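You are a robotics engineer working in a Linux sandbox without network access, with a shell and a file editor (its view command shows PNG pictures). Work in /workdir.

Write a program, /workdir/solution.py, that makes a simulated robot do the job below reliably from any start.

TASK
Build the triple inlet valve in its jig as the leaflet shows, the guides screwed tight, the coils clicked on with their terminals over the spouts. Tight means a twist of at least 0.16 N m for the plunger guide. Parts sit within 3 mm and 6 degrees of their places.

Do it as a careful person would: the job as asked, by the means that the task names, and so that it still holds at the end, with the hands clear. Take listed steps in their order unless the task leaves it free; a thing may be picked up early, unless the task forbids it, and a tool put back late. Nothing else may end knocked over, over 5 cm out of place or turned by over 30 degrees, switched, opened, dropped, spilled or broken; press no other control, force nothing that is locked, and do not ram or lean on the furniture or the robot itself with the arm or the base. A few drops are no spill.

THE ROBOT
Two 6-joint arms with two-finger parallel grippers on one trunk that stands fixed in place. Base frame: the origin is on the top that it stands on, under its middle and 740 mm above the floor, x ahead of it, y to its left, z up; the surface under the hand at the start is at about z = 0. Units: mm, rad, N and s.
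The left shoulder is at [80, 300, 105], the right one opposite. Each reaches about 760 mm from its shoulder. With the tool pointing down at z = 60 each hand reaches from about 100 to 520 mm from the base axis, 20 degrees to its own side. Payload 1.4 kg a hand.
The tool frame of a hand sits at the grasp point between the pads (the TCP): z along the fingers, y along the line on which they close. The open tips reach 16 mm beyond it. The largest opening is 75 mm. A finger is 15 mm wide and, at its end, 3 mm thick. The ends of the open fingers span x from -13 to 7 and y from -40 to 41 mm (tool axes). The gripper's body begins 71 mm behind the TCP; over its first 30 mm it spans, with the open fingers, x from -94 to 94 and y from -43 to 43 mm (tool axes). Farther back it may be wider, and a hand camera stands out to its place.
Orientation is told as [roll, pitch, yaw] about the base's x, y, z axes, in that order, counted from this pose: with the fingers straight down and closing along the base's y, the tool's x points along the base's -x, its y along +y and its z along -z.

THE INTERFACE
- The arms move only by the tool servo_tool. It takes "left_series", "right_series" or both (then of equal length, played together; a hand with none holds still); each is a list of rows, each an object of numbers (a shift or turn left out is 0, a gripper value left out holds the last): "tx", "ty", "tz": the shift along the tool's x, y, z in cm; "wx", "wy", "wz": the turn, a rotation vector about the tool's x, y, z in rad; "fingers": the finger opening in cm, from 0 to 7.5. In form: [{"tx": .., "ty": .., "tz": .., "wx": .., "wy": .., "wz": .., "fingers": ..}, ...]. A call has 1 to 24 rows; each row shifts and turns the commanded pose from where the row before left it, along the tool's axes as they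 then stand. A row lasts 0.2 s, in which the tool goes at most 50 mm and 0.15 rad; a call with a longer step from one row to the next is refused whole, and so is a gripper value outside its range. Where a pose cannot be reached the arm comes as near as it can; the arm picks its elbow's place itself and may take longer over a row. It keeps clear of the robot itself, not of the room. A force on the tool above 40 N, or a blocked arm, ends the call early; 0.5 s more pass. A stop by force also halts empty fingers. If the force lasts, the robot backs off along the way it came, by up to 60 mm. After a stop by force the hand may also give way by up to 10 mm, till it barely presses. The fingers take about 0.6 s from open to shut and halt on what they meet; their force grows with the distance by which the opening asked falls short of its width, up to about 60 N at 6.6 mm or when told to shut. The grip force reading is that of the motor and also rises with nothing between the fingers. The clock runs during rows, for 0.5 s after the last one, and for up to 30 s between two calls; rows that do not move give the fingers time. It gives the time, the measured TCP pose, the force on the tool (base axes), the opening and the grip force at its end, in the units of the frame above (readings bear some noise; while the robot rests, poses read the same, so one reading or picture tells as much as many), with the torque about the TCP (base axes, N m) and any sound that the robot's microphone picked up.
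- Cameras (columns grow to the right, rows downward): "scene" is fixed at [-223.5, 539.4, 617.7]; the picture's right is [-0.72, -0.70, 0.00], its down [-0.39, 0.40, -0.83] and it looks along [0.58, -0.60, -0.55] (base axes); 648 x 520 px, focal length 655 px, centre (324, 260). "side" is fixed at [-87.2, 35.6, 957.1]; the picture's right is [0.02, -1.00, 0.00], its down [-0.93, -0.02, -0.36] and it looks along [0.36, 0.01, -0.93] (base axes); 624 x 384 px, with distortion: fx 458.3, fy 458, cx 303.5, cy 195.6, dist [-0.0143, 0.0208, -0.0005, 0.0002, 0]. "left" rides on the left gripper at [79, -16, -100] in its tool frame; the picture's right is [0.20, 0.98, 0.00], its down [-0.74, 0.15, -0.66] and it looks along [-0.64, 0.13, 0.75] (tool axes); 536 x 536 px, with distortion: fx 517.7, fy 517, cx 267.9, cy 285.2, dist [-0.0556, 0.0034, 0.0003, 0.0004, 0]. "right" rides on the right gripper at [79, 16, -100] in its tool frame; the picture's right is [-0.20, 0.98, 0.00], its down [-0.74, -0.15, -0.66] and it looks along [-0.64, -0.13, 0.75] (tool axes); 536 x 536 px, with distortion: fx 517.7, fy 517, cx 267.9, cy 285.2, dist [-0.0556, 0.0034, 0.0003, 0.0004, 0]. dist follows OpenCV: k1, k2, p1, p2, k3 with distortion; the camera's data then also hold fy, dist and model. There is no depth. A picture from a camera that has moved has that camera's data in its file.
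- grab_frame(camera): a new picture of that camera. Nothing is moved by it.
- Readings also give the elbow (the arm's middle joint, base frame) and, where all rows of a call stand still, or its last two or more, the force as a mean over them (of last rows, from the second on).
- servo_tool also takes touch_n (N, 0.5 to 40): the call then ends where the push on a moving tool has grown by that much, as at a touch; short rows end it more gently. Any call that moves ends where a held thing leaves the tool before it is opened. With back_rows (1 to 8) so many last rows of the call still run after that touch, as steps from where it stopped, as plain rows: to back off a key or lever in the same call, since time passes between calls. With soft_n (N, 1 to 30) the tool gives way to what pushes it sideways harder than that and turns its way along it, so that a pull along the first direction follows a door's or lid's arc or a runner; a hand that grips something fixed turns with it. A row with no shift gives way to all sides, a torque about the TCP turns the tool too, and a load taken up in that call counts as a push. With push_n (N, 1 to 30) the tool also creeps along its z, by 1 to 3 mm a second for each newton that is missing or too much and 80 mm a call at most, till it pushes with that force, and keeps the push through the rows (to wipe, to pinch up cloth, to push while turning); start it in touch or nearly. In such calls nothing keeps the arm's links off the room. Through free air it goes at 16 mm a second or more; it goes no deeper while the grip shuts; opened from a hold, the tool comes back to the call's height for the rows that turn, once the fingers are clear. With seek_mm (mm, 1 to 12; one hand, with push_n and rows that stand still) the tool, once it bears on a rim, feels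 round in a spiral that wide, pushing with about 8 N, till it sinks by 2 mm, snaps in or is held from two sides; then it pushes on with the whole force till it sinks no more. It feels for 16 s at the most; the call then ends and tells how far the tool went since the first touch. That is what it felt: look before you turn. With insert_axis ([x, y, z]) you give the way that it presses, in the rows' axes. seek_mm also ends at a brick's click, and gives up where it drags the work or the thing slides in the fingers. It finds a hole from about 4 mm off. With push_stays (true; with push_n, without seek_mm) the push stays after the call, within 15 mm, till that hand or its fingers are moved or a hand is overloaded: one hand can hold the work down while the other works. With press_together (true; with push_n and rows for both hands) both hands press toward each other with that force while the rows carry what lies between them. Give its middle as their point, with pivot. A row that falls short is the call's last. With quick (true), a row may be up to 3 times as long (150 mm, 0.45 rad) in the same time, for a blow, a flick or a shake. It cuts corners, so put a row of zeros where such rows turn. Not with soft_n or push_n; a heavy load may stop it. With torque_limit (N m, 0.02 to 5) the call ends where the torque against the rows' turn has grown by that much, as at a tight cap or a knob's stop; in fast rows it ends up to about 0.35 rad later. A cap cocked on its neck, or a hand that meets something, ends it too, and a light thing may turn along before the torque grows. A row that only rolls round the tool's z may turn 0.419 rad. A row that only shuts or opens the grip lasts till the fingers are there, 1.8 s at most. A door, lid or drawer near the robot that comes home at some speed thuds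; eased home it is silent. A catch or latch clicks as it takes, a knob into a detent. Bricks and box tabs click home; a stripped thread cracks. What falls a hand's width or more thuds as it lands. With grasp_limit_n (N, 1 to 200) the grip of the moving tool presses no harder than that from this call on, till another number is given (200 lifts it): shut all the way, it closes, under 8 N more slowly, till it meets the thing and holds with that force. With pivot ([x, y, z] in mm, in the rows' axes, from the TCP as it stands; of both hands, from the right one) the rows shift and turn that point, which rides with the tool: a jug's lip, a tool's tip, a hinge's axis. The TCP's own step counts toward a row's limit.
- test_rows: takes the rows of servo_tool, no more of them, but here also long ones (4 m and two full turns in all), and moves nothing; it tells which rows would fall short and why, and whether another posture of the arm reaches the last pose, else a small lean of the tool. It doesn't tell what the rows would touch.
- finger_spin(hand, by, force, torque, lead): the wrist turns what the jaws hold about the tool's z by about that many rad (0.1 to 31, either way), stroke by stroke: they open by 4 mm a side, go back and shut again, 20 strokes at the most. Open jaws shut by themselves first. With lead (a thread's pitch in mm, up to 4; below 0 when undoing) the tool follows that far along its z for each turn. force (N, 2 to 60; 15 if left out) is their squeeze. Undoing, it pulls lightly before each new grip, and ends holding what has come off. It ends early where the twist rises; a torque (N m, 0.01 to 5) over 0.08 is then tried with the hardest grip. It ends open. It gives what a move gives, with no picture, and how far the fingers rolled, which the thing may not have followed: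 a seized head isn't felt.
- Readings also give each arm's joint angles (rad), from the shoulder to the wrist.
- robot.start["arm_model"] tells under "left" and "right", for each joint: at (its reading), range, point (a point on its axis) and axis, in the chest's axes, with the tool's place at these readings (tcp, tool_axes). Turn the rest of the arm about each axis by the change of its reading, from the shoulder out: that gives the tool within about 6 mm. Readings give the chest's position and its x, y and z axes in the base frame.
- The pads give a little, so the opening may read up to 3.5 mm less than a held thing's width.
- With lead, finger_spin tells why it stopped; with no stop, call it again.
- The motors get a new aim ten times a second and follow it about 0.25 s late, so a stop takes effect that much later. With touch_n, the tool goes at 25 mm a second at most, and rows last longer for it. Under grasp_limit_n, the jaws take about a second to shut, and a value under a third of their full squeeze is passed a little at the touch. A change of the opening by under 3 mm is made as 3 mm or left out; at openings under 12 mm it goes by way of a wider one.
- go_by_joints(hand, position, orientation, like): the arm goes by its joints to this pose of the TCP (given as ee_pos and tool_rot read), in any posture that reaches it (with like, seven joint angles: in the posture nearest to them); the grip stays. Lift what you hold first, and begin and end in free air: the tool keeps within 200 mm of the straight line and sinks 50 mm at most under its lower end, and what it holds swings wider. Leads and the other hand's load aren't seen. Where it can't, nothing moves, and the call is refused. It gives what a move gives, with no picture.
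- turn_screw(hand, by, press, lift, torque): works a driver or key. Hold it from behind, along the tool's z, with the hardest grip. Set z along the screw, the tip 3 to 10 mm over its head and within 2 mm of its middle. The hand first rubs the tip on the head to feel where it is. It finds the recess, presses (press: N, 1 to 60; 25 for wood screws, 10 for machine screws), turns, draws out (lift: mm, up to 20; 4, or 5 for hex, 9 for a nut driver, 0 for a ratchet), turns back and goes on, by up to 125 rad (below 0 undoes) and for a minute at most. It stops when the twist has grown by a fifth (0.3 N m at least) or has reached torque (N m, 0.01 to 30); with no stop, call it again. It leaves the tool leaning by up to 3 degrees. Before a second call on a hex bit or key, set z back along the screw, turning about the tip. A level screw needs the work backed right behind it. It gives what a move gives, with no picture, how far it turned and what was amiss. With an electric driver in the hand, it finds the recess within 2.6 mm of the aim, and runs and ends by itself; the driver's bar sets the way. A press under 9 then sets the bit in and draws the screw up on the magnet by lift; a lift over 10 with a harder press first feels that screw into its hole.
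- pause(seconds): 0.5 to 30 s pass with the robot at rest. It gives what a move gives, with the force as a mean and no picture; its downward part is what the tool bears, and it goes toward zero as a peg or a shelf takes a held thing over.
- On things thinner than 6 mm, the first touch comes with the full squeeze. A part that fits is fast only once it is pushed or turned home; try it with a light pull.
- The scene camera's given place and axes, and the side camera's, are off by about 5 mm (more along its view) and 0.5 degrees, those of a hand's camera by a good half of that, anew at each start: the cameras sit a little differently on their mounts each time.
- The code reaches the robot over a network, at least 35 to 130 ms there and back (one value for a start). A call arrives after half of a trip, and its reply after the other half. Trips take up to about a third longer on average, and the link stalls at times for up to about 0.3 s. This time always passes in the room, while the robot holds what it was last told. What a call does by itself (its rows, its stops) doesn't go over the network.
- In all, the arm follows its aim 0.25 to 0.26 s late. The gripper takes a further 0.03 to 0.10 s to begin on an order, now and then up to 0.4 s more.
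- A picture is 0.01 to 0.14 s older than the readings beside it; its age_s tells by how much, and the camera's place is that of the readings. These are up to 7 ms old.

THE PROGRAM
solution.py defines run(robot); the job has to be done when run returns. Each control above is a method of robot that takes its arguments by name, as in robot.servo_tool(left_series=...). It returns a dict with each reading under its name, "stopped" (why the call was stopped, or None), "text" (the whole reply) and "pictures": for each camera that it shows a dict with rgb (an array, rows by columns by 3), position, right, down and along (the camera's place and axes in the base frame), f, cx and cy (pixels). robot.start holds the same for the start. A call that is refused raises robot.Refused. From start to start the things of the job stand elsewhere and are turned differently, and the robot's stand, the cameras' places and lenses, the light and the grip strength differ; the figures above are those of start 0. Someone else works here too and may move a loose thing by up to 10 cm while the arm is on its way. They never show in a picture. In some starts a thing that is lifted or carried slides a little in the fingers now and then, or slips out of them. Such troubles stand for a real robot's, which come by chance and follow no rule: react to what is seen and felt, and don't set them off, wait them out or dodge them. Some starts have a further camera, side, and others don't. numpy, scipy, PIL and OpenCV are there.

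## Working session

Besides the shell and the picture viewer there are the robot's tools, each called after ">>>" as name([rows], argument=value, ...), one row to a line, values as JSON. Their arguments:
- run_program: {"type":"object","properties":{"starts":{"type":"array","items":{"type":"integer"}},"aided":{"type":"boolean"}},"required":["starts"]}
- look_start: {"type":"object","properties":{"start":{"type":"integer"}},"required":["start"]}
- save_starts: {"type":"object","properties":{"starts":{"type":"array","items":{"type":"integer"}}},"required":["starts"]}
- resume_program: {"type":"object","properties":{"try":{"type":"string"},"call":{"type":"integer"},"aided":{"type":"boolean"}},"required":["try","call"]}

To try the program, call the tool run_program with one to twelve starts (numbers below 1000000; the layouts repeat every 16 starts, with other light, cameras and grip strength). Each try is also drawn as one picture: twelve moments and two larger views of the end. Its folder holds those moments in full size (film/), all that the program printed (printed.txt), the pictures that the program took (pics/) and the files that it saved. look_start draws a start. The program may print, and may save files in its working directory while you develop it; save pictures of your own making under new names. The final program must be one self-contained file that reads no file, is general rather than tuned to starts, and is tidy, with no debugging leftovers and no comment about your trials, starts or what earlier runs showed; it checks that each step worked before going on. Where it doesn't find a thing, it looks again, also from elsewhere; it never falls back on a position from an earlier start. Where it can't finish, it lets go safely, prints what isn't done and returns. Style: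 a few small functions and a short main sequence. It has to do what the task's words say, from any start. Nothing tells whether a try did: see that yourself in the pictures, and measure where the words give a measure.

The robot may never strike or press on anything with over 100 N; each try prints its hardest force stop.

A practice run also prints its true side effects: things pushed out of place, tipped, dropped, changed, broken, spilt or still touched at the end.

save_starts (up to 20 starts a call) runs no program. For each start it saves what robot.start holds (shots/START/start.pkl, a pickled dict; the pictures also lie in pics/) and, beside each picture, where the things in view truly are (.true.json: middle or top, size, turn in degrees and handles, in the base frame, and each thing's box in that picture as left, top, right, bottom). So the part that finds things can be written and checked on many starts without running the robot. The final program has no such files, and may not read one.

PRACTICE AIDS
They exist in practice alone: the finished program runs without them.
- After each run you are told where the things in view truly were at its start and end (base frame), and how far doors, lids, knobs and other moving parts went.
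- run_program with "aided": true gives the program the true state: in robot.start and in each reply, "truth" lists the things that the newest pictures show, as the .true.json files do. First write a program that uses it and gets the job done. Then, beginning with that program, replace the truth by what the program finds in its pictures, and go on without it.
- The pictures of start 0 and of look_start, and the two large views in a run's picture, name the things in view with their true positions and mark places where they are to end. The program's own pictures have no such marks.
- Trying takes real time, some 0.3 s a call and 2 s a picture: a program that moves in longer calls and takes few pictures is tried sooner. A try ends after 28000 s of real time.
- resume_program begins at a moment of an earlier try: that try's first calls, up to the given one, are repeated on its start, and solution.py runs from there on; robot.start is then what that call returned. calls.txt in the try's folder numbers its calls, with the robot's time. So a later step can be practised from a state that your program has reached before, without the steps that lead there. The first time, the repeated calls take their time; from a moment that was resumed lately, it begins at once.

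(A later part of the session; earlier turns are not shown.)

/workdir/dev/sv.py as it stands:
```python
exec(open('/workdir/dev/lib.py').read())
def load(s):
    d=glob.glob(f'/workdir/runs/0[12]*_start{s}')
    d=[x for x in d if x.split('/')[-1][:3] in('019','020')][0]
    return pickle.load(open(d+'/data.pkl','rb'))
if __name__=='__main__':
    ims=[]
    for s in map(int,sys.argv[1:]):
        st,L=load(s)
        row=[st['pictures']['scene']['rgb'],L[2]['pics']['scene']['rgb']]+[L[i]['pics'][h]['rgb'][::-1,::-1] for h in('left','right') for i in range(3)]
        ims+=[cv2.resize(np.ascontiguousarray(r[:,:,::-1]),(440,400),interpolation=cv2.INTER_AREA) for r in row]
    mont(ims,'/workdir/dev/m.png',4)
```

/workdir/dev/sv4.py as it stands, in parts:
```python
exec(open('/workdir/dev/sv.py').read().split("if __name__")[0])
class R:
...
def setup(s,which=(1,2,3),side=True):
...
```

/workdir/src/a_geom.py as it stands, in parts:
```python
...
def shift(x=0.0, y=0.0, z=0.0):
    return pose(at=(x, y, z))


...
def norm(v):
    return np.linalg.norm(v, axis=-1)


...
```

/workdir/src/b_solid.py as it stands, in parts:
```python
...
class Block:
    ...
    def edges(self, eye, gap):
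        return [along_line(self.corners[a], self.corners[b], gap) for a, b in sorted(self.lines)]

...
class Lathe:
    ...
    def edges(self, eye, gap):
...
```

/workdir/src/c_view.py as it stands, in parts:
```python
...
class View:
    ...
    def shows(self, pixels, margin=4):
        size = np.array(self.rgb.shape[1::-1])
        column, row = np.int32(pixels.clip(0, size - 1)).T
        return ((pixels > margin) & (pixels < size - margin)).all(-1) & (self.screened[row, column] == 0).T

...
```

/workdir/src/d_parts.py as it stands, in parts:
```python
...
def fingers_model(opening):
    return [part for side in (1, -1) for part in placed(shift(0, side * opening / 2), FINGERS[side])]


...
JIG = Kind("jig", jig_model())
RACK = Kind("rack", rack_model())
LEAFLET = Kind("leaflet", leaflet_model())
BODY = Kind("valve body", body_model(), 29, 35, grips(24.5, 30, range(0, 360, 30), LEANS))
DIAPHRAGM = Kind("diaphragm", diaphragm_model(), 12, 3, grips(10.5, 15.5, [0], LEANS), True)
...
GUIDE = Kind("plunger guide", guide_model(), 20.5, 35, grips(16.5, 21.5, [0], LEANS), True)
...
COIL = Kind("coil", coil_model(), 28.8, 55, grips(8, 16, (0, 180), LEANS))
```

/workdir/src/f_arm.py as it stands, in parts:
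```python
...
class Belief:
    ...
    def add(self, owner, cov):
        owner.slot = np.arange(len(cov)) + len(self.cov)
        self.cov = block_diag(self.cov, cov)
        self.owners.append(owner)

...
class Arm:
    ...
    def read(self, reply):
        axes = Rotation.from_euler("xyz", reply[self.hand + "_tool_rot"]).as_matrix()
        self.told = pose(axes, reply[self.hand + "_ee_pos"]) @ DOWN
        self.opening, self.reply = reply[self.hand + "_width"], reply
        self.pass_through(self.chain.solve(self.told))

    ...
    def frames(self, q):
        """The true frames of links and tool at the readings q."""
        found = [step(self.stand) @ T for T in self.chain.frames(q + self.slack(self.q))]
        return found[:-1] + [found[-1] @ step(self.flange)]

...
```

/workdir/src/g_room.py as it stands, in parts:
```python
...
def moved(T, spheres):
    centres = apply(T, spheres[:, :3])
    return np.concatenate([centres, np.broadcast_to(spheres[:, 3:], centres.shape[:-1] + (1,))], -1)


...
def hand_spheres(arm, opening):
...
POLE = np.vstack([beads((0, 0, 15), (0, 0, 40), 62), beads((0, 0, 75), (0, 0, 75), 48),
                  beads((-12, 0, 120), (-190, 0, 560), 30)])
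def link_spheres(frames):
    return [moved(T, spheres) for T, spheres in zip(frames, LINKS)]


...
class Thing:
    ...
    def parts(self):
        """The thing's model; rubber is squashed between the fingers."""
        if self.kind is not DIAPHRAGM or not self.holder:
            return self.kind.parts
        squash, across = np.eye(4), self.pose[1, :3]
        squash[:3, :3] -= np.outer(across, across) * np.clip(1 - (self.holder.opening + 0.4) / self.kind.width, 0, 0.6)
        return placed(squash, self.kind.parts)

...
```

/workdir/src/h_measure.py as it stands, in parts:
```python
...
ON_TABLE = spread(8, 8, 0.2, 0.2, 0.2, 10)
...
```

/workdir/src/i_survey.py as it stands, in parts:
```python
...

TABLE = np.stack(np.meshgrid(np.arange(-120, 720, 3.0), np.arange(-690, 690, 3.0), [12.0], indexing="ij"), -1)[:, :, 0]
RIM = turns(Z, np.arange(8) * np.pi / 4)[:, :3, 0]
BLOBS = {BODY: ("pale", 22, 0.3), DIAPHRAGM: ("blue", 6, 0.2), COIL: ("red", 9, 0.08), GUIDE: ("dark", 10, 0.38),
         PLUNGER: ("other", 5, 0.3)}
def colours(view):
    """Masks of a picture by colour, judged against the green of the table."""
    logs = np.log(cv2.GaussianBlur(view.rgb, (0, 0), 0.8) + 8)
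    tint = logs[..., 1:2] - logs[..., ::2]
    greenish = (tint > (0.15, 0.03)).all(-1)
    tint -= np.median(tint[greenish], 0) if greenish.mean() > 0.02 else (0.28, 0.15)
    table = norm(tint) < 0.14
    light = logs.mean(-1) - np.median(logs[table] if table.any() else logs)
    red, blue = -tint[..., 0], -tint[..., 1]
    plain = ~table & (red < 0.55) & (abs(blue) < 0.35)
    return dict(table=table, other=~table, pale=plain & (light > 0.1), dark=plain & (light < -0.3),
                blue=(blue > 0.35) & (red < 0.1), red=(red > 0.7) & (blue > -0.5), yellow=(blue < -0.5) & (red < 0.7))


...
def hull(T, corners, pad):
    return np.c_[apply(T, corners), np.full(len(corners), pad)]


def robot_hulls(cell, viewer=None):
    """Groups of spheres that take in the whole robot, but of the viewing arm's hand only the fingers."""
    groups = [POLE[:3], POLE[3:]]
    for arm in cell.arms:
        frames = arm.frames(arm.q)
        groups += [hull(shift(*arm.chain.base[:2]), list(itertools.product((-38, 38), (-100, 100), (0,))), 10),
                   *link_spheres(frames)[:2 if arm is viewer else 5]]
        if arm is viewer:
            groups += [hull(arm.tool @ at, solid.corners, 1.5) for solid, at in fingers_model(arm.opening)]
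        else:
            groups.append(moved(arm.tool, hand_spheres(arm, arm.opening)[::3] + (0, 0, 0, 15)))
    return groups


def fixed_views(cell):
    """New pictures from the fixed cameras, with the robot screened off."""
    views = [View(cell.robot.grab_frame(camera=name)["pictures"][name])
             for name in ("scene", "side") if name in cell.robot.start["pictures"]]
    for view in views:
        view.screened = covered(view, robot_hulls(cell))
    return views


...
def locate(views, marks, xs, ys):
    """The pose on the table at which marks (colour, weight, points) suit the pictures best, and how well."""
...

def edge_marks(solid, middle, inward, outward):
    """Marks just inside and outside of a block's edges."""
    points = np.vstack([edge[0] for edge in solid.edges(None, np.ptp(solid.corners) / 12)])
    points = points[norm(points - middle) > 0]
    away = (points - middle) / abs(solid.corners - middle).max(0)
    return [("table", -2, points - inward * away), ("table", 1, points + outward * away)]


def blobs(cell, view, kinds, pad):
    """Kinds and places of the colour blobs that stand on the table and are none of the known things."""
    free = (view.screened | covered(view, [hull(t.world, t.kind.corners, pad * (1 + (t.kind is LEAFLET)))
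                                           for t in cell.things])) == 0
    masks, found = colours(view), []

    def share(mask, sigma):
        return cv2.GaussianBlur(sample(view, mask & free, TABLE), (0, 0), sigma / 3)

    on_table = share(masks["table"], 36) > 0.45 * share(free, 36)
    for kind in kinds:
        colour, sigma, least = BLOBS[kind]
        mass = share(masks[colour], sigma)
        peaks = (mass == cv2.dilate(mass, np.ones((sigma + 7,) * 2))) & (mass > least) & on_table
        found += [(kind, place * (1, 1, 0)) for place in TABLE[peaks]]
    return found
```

View /workdir/dev/m.png

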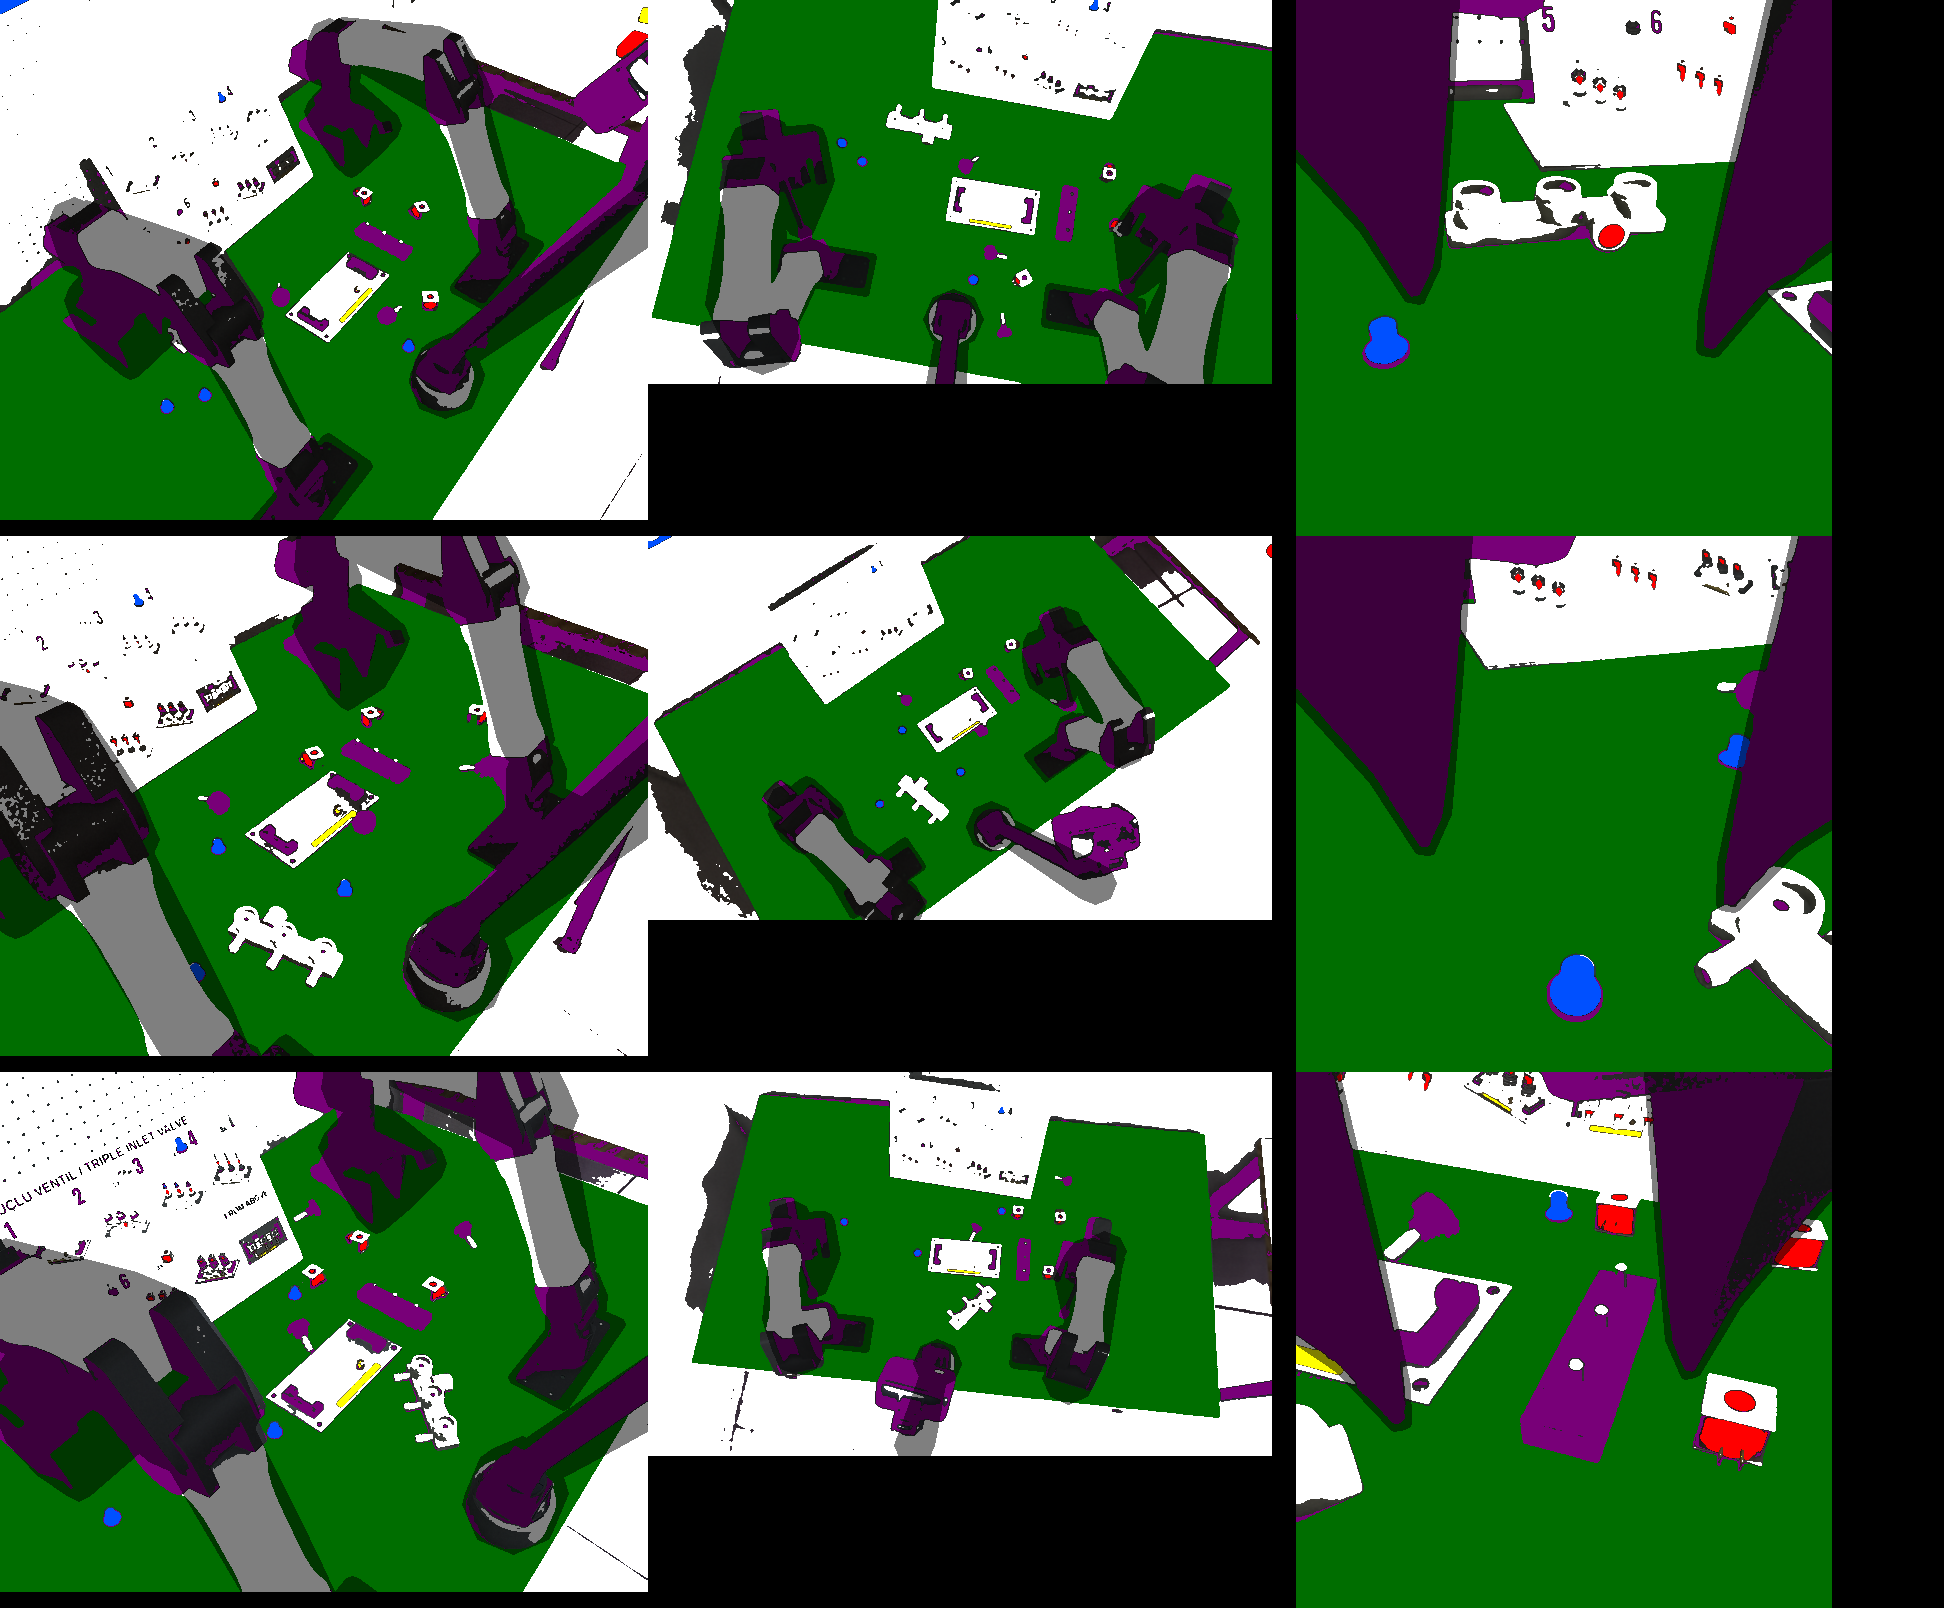

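```bash
cd /workdir && python3 - <<'EOF'
p='src/i_survey.py'; s=open(p).read()
a=s.index('def robot_hulls'); b=s.index('def fixed_views')
s=s[:a]+'''def robot_hulls(cell, viewer=None):
    """Groups of spheres that take in the robot; of the viewing arm's hand only the fingers."""
    groups, fingers = [POLE[:3], POLE[3:]], []
    for arm in cell.arms:
        foot = hull(shift(*arm.chain.base[:2]), list(itertools.product((-36, 36), (-100, 100), (0,))), 0)
        groups += [foot, *link_spheres(arm.frames(arm.q))[:2 if arm is viewer else 5]]
        if arm is viewer:
            fingers = [hull(arm.tool @ at, solid.corners, 1.5) for solid, at in fingers_model(arm.opening)]
        else:
            groups.append(moved(arm.tool, hand_spheres(arm, arm.opening)))
    return [spheres + (0, 0, 0, 14) for spheres in groups] + fingers


'''+s[b:]
a=s.index('def edge_marks'); b=s.index('def blobs')
s=s[:a]+'''def edge_marks(kind, margin):
    """Marks just inside the edges of a thing's first block, and just outside, where the table shows."""
    corners = kind.parts[0][0].corners
    points = np.vstack([edge[0] for edge in kind.parts[0][0].edges(None, kind.size / 4)])
    away = margin * (points - corners.mean(0)) / np.ptp(corners, axis=0) * (2, 2, 0)
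    return [("table", -2, points - away), ("table", 1, points + away)]


'''+s[b:]
open(p,'w').write(s)
EOF
cat > dev/sv5.py <<'EOF'
exec(open('/workdir/dev/sv4.py').read().split("if __name__")[0])
side=int(sys.argv[1])
for s in range(16,32):
    cell,V,T,L=setup(s,side=side); t0=time.time()
    pl=np.array([t['centre'] for t in T if t['name']=='plunger']).mean(0); jt=pl[:2]+(-10,165); lt=[t for t in T if t['name']=='leaflet'][0]
    label=np.array([(-42,y,8) for y in range(-40,41,20)])
    J,js=locate(V,edge_marks(JIG,7)+[('yellow',.3,label)],(130,400),(-330,330))
    Lf,ls=locate(V,edge_marks(LEAFLET,8),(400,730),(-400,400))
    dt=time.time()-t0
    cell.add(JIG,J,ON_TABLE); cell.add(RACK,J@shift(10,-165),ON_TABLE); cell.add(LEAFLET,Lf,ON_TABLE)
    H=[b for vs in V for v in vs for b in blobs(cell,v,[BODY,DIAPHRAGM,COIL,GUIDE],12)]
    miss=[(t['name'],t['centre'][:2]) for t in T if t['name'] not in('plunger','leaflet') and not any(k.name==t['name'] and norm(p[:2]-t['centre'][:2])<40 for k,p in H)]
    false=[(k.name,p[:2].round().tolist()) for k,p in H if not any(k.name==t['name'] and norm(p[:2]-t['centre'][:2])<40 for t in T) and not any(t['name']=='valve body' and norm(p[:2]-t['centre'][:2])<80 for t in T)]
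    yaw=lambda P:np.degrees(np.arctan2(P[1,0],P[0,0]))
    print(s,f'{dt:.1f}s jig',(J[:2,3]-jt).round(),f'{yaw(J):.1f} s={js:.2f} leaf',(Lf[:2,3]-lt['centre'][:2]).round(),f"{(yaw(Lf)-lt['yaw'])%180-90:.1f} s={ls:.2f}",len(T),'MISS',miss,'FALSE',false)
EOF
python3 dev/sv5.py 0 > /tmp/a.txt & python3 dev/sv5.py 1 > /tmp/b.txt; wait; cat /tmp/a.txt /tmp/b.txt
```

```text
Traceback (most recent call last):
Traceback (most recent call last):
  File "/workdir/dev/sv5.py", line 1, in <module>
    exec(open('/workdir/dev/sv4.py').read().split("if __name__")[0])
    ~~~~^^^^^^^^^^^^^^^^^^^^^^^^^^^^^^^^^^^^^^^^^^^^^^^^^^^^^^^^^^^^
  File "<string>", line 1
    exec(open('/workdir/dev/sv.py').read().split("
                                                 ^
SyntaxError: unterminated string literal (detected at line 1)
  File "/workdir/dev/sv5.py", line 1, in <module>
    exec(open('/workdir/dev/sv4.py').read().split("if __name__")[0])
    ~~~~^^^^^^^^^^^^^^^^^^^^^^^^^^^^^^^^^^^^^^^^^^^^^^^^^^^^^^^^^^^^
  File "<string>", line 1
    exec(open('/workdir/dev/sv.py').read().split("
                                                 ^
SyntaxError: unterminated string literal (detected at line 1)
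```

```bash
cd /workdir && sed -i "1s/.*/exec(open('\/workdir\/dev\/sv4.py').read().rsplit('if __name__',1)[0])/" dev/sv5.py
python3 dev/sv5.py 0 > /tmp/a.txt & python3 dev/sv5.py 1 > /tmp/b.txt; wait; cat /tmp/a.txt /tmp/b.txt
```

```text
16 0.7s jig [11.  0.] 0.0 s=1.28 leaf [12.  7.] 2.0 s=0.24 14 MISS [('plunger guide', [2.0, -111.0])] FALSE [('valve body', [-120.0, -63.0]), ('plunger guide', [-120.0, -180.0]), ('valve body', [-120.0, -66.0]), ('plunger guide', [-120.0, -189.0]), ('plunger guide', [513.0, 285.0]), ('valve body', [-120.0, -66.0]), ('plunger guide', [-120.0, -195.0]), ('valve body', [-120.0, -66.0]), ('plunger guide', [-120.0, -195.0])]
17 0.6s jig [-5. -4.] 0.0 s=1.09 leaf [-1.  2.] 1.0 s=0.31 14 MISS [] FALSE []
18 0.6s jig [ 3. -4.] 0.0 s=1.23 leaf [ -3. -17.] 1.0 s=0.29 14 MISS [] FALSE [('valve body', [-120.0, 153.0]), ('valve body', [-120.0, 150.0]), ('plunger guide', [534.0, -324.0]), ('valve body', [-120.0, 153.0]), ('valve body', [-120.0, 153.0])]
19 0.6s jig [  1. -18.] 0.0 s=0.98 leaf [  9. -18.] -1.0 s=0.25 14 MISS [('valve body', [213.0, 322.0]), ('diaphragm', [413.0, 40.0]), ('diaphragm', [344.0, 202.0]), ('plunger guide', [443.0, -500.0])] FALSE [('plunger guide', [462.0, -552.0]), ('plunger guide', [465.0, -546.0]), ('plunger guide', [462.0, -552.0]), ('plunger guide', [462.0, -552.0])]
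20 0.6s jig [ 1. 10.] 0.0 s=1.02 leaf [ 4. 22.] 1.0 s=0.26 14 MISS [('valve body', [197.0, -95.0])] FALSE [('plunger guide', [462.0, 348.0]), ('plunger guide', [435.0, 522.0]), ('plunger guide', [432.0, 522.0])]
21 0.6s jig [9. 4.] 0.0 s=1.22 leaf [8. 0.] 0.5 s=0.27 14 MISS [('valve body', [423.0, 234.0])] FALSE []
16 1.3s jig [3. 0.] 0.0 s=1.03 leaf [11.  7.] 2.5 s=0.26 14 MISS [] FALSE [('valve body', [-120.0, -63.0]), ('plunger guide', [-120.0, -180.0]), ('valve body', [-120.0, -96.0]), ('valve body', [-120.0, 231.0]), ('valve body', [-120.0, 396.0]), ('valve body', [-120.0, 573.0]), ('valve body', [-120.0, -66.0]), ('plunger guide', [-120.0, -189.0]), ('plunger guide', [513.0, 285.0]), ('valve body', [-120.0, -96.0]), ('valve body', [-120.0, 237.0]), ('valve body', [-120.0, 603.0]), ('valve body', [-120.0, -66.0]), ('plunger guide', [-120.0, -195.0]), ('valve body', [-120.0, -96.0]), ('valve body', [-120.0, 237.0]), ('valve body', [-120.0, 399.0]), ('valve body', [-120.0, 540.0]), ('valve body', [-120.0, -66.0]), ('plunger guide', [-120.0, -195.0]), ('valve body', [-120.0, -96.0]), ('valve body', [-120.0, 177.0]), ('valve body', [-120.0, 600.0])]
17 1.1s jig [-5.  4.] 0.0 s=0.99 leaf [-1.  2.] -0.5 s=0.35 14 MISS [] FALSE [('plunger guide', [-69.0, -72.0]), ('plunger guide', [-69.0, 81.0]), ('plunger guide', [-72.0, 81.0]), ('plunger guide', [-69.0, -72.0]), ('plunger guide', [-72.0, 81.0]), ('plunger guide', [-69.0, -72.0]), ('plunger guide', [-72.0, 81.0]), ('plunger guide', [-69.0, -72.0])]
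18 1.1s jig [ 3. -4.] 0.0 s=1.12 leaf [-0. -2.] 1.0 s=0.20 14 MISS [] FALSE [('valve body', [-120.0, 153.0]), ('valve body', [-120.0, -15.0]), ('plunger guide', [-120.0, -384.0]), ('plunger guide', [717.0, -471.0]), ('valve body', [-120.0, 150.0]), ('plunger guide', [534.0, -324.0]), ('plunger guide', [-120.0, -381.0]), ('valve body', [-120.0, 153.0]), ('plunger guide', [-120.0, -384.0]), ('valve body', [-120.0, 153.0]), ('valve body', [-120.0, -9.0]), ('plunger guide', [-120.0, -384.0])]
19 1.1s jig [ 1. -6.] 0.0 s=0.91 leaf [1. 6.] 2.0 s=0.17 14 MISS [] FALSE [('plunger guide', [462.0, -552.0]), ('plunger guide', [525.0, -417.0]), ('plunger guide', [465.0, -546.0]), ('plunger guide', [462.0, -552.0]), ('plunger guide', [462.0, -552.0])]
20 1.0s jig [1. 6.] 0.0 s=0.85 leaf [  4. -10.] -0.5 s=0.28 14 MISS [] FALSE [('valve body', [717.0, 189.0]), ('plunger guide', [525.0, 444.0]), ('plunger guide', [462.0, 348.0]), ('valve body', [717.0, 189.0]), ('plunger guide', [435.0, 522.0]), ('valve body', [717.0, 189.0]), ('plunger guide', [432.0, 522.0]), ('valve body', [717.0, 189.0])]
21 1.1s jig [9. 4.] 0.0 s=1.14 leaf [8. 4.] 0.5 s=0.30 14 MISS [] FALSE [('plunger guide', [444.0, -594.0])]Traceback (most recent call last):
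  File "/workdir/dev/sv5.py", line 5, in <module>
    pl=np.array([t['centre'] for t in T if t['name']=='plunger']).mean(0); jt=pl[:2]+(-10,165); lt=[t for t in T if t['name']=='leaflet'][0]
                                                                                                   ~~~~~~~~~~~~~~~~~~~~~~~~~~~~~~~~~~~~~~^^^
IndexError: list index out of range
Traceback (most recent call last):
  File "/workdir/dev/sv5.py", line 5, in <module>
    pl=np.array([t['centre'] for t in T if t['name']=='plunger']).mean(0); jt=pl[:2]+(-10,165); lt=[t for t in T if t['name']=='leaflet'][0]
                                                                                                   ~~~~~~~~~~~~~~~~~~~~~~~~~~~~~~~~~~~~~~^^^
IndexError: list index out of range
```

```bash
cd /workdir && python3 - <<'EOF'
p='src/i_survey.py'; s=open(p).read()
s=s.replace('np.arange(-120, 720, 3.0)','np.arange(-75, 690, 3.0)').replace('BODY: ("pale", 22, 0.3)','BODY: ("pale", 22, 0.22)').replace("pale=plain & (light > 0.1)","pale=plain & (light > -0.05)")
s=s.replace('''    on_table = share(masks["table"], 36) > 0.45 * share(free, 36)
''','''    on_table = share(masks["table"], 45) > 0.5 * share(free, 45)
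    on_table[[0, -1]] = False
''')
open(p,'w').write(s)
p='dev/sv5.py'; s=open(p).read()
s=s.replace("lt=[t for t in T if t['name']=='leaflet'][0]","lt=([t for t in T if t['name']=='leaflet']+[dict(centre=[0,0],yaw=0)])[0]")
s=s.replace("'FALSE',false)","'FALSE',len(false),'/',len(H),list({k[-5:]+str(np.int32(np.array(p)/30)*30) for k,p in false})[:5])").replace("<40","<60")
open(p,'w').write(s)
EOF
python3 dev/sv5.py 0 > /tmp/a.txt & python3 dev/sv5.py 1 > /tmp/b.txt; wait; cat /tmp/a.txt /tmp/b.txt
```

```text
16 0.7s jig [11.  0.] 0.0 s=1.28 leaf [12.  7.] 2.0 s=0.24 14 MISS [('plunger guide', [2.0, -111.0])] FALSE 5 / 33 [' body[ 360 -300]', ' body[ 240 -330]', 'guide[510 270]']
17 0.6s jig [-5. -4.] 0.0 s=1.09 leaf [-1.  2.] 1.0 s=0.31 14 MISS [] FALSE 4 / 34 [' body[ 210 -630]', ' body[ 420 -240]', ' body[360 -60]']
18 0.6s jig [ 3. -4.] 0.0 s=1.23 leaf [ -3. -17.] 1.0 s=0.29 14 MISS [] FALSE 4 / 30 [' body[150 -60]', 'guide[ 510 -300]', ' body[  30 -120]']
19 0.6s jig [  1. -18.] 0.0 s=0.98 leaf [  9. -18.] -1.0 s=0.25 14 MISS [('diaphragm', [413.0, 40.0]), ('diaphragm', [344.0, 202.0])] FALSE 3 / 23 [' body[ 480 -360]']
20 0.6s jig [ 1. 10.] 0.0 s=1.02 leaf [ 4. 22.] 1.0 s=0.26 14 MISS [] FALSE 8 / 43 ['guide[450 330]', ' body[ 390 -420]', ' body[ 150 -300]', ' body[ 270 -450]', 'guide[420 510]']
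21 0.6s jig [9. 4.] 0.0 s=1.22 leaf [8. 0.] 0.5 s=0.27 14 MISS [] FALSE 1 / 31 [' body[120  60]']
22 0.6s jig [-15. -10.] 0.0 s=1.25 leaf [624. -69.] 86.0 s=0.22 13 MISS [('coil', [139.0, -364.0])] FALSE 4 / 36 ['guide[ -60 -600]', ' body[ 150 -690]', ' body[ 330 -300]', ' body[ 300 -300]']
23 0.5s jig [ 9. -8.] 0.0 s=1.24 leaf [12. -3.] -3.0 s=0.20 14 MISS [] FALSE 1 / 31 ['guide[ 330 -330]']
24 0.6s jig [-43.  -2.] 0.0 s=1.10 leaf [-2. -7.] -2.0 s=0.22 12 MISS [('valve body', [30.0, 473.0]), ('diaphragm', [5.0, 228.0])] FALSE 6 / 33 [' body[120   0]', 'guide[  0 660]']
25 0.6s jig [1. 6.] 0.0 s=1.30 leaf [ 6. 15.] -0.5 s=0.30 14 MISS [] FALSE 9 / 47 [' body[ 240 -690]', 'guide[ 600 -690]', ' body[ 510 -690]', 'guide[ 420 -690]']
26 0.6s jig [17.  2.] 0.0 s=1.20 leaf [680. -20.] -87.0 s=0.28 13 MISS [('diaphragm', [227.0, 203.0])] FALSE 7 / 32 ['guide[ 450 -510]', ' body[ 270 -480]', ' body[ 420 -360]']
27 0.6s jig [  1. -14.] 0.0 s=1.26 leaf [640.   0.] -85.5 s=0.31 13 MISS [('plunger guide', [253.0, -459.0])] FALSE 5 / 37 [' body[ 330 -390]', ' body[ 420 -540]']
28 0.6s jig [17. 15.] -2.0 s=1.15 leaf [656. -24.] 75.0 s=0.32 13 MISS [] FALSE 5 / 38 [' body[ 120 -420]', 'guide[390  60]']
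29 0.6s jig [9. 8.] 0.0 s=1.13 leaf [ 9. 12.] 0.0 s=0.27 14 MISS [] FALSE 6 / 38 [' body[ 450 -300]', 'guide[ 420 -480]', 'guide[510 330]', ' body[ 360 -690]', 'guide[ 330 -630]']
30 0.6s jig [-7. 10.] 0.0 s=1.22 leaf [-5.  7.] -4.0 s=0.21 14 MISS [('diaphragm', [222.0, 554.0])] FALSE 4 / 37 [' body[180 120]']
31 0.6s jig [ 1. -2.] 0.0 s=1.29 leaf [3. 4.] 1.0 s=0.37 14 MISS [] FALSE 9 / 49 [' body[ 180 -240]', ' body[ 210 -390]', 'guide[ 480 -660]', ' body[   0 -690]']
16 1.2s jig [3. 0.] 0.0 s=1.03 leaf [11.  7.] 2.5 s=0.26 14 MISS [] FALSE 9 / 74 ['guide[510 270]', ' body[ 240 -330]', ' body[  90 -120]', ' body[ 360 -300]']
17 1.0s jig [-5.  4.] 0.0 s=0.99 leaf [-1.  2.] -0.5 s=0.35 14 MISS [] FALSE 8 / 66 [' body[ 420 -240]', ' body[  30 -120]', ' body[ 210 -630]', ' body[360 -60]']
18 1.0s jig [ 3. -4.] 0.0 s=1.12 leaf [-0. -2.] 1.0 s=0.20 14 MISS [] FALSE 10 / 72 [' body[  30 -120]', ' body[150 -60]', 'guide[ 510 -300]']
19 1.1s jig [ 1. -6.] 0.0 s=0.91 leaf [1. 6.] 2.0 s=0.17 14 MISS [] FALSE 12 / 61 [' body[ 450 -330]', 'guide[ 510 -390]', ' body[ 480 -360]', ' body[ 240 -330]', ' body[420 -90]']
20 1.0s jig [1. 6.] 0.0 s=0.85 leaf [  4. -10.] -0.5 s=0.28 14 MISS [] FALSE 18 / 78 [' body[ 390 -420]', ' body[ 150 -300]', ' body[ 270 -450]', 'guide[450 330]', 'guide[420 510]']
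21 1.1s jig [9. 4.] 0.0 s=1.14 leaf [8. 4.] 0.5 s=0.30 14 MISS [] FALSE 9 / 72 [' body[120 -90]', 'guide[ 420 -570]', ' body[120  30]', ' body[120  60]']
22 1.1s jig [-15.  -2.] 0.0 s=0.53 leaf [649. -59.] 80.0 s=0.15 13 MISS [('coil', [139.0, -364.0])] FALSE 7 / 67 [' body[ 150 -690]', ' body[ 330 -300]', ' body[ 300 -300]', 'guide[ -60 -600]', ' body[ 330 -270]']
23 1.0s jig [1. 0.] 0.0 s=0.82 leaf [18. -2.] -4.5 s=0.13 14 MISS [] FALSE 11 / 69 [' body[ 420 -330]', 'guide[ 330 -330]', ' body[450 -90]', ' body[ 450 -120]', ' body[ 420 -300]']
24 1.0s jig [-43.  -2.] 0.0 s=0.94 leaf [-2.  1.] -2.0 s=0.30 12 MISS [] FALSE 12 / 68 [' body[300 150]', ' body[120   0]', 'guide[  0 660]', 'guide[  90 -240]', 'guide[660 630]']
25 1.1s jig [1. 6.] -1.5 s=0.80 leaf [-1. -6.] -2.0 s=0.23 14 MISS [] FALSE 16 / 86 ['guide[ 600 -690]', ' body[ 150 -180]', ' body[ 60 -30]', 'guide[ 420 -690]', ' body[ 240 -690]']
26 1.1s jig [1. 2.] 1.0 s=0.53 leaf [680. -24.] -88.5 s=0.23 13 MISS [] FALSE 13 / 59 [' body[ 240 -480]', 'guide[ 450 -510]', ' body[ 420 -360]', ' body[ 390 -180]', ' body[ 390 -360]']
27 1.1s jig [ 1. -6.] 0.0 s=0.91 leaf [640.   0.] -87.0 s=0.41 13 MISS [] FALSE 16 / 75 [' body[ 60 600]', ' body[ 330 -390]', ' body[ 480 -330]', ' body[ 330 -360]', ' body[ 420 -540]']
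28 1.0s jig [ 1. -2.] 0.0 s=0.42 leaf [640. -40.] 78.0 s=0.24 13 MISS [] FALSE 6 / 72 [' body[ 120 -420]', 'guide[ 270 -630]', 'guide[390  60]']
29 1.1s jig [1. 8.] 0.0 s=1.12 leaf [ 6. 12.] -0.5 s=0.34 14 MISS [] FALSE 13 / 77 ['guide[ 420 -390]', 'guide[ 630 -390]', 'guide[ 420 -480]', ' body[ 360 -690]', 'guide[ 240 -390]']
30 1.1s jig [-3.  6.] -1.5 s=0.65 leaf [2. 2.] -0.5 s=0.28 14 MISS [] FALSE 13 / 75 [' body[210  90]', ' body[450 -60]', ' body[ 300 -120]', ' body[180 120]']
31 1.1s jig [ 1. -2.] 0.0 s=1.22 leaf [3. 0.] 1.0 s=0.34 14 MISS [] FALSE 15 / 89 [' body[480 -90]', ' body[240 570]', ' body[   0 -690]', ' body[ 210 -240]', ' body[ 210 -390]']
```

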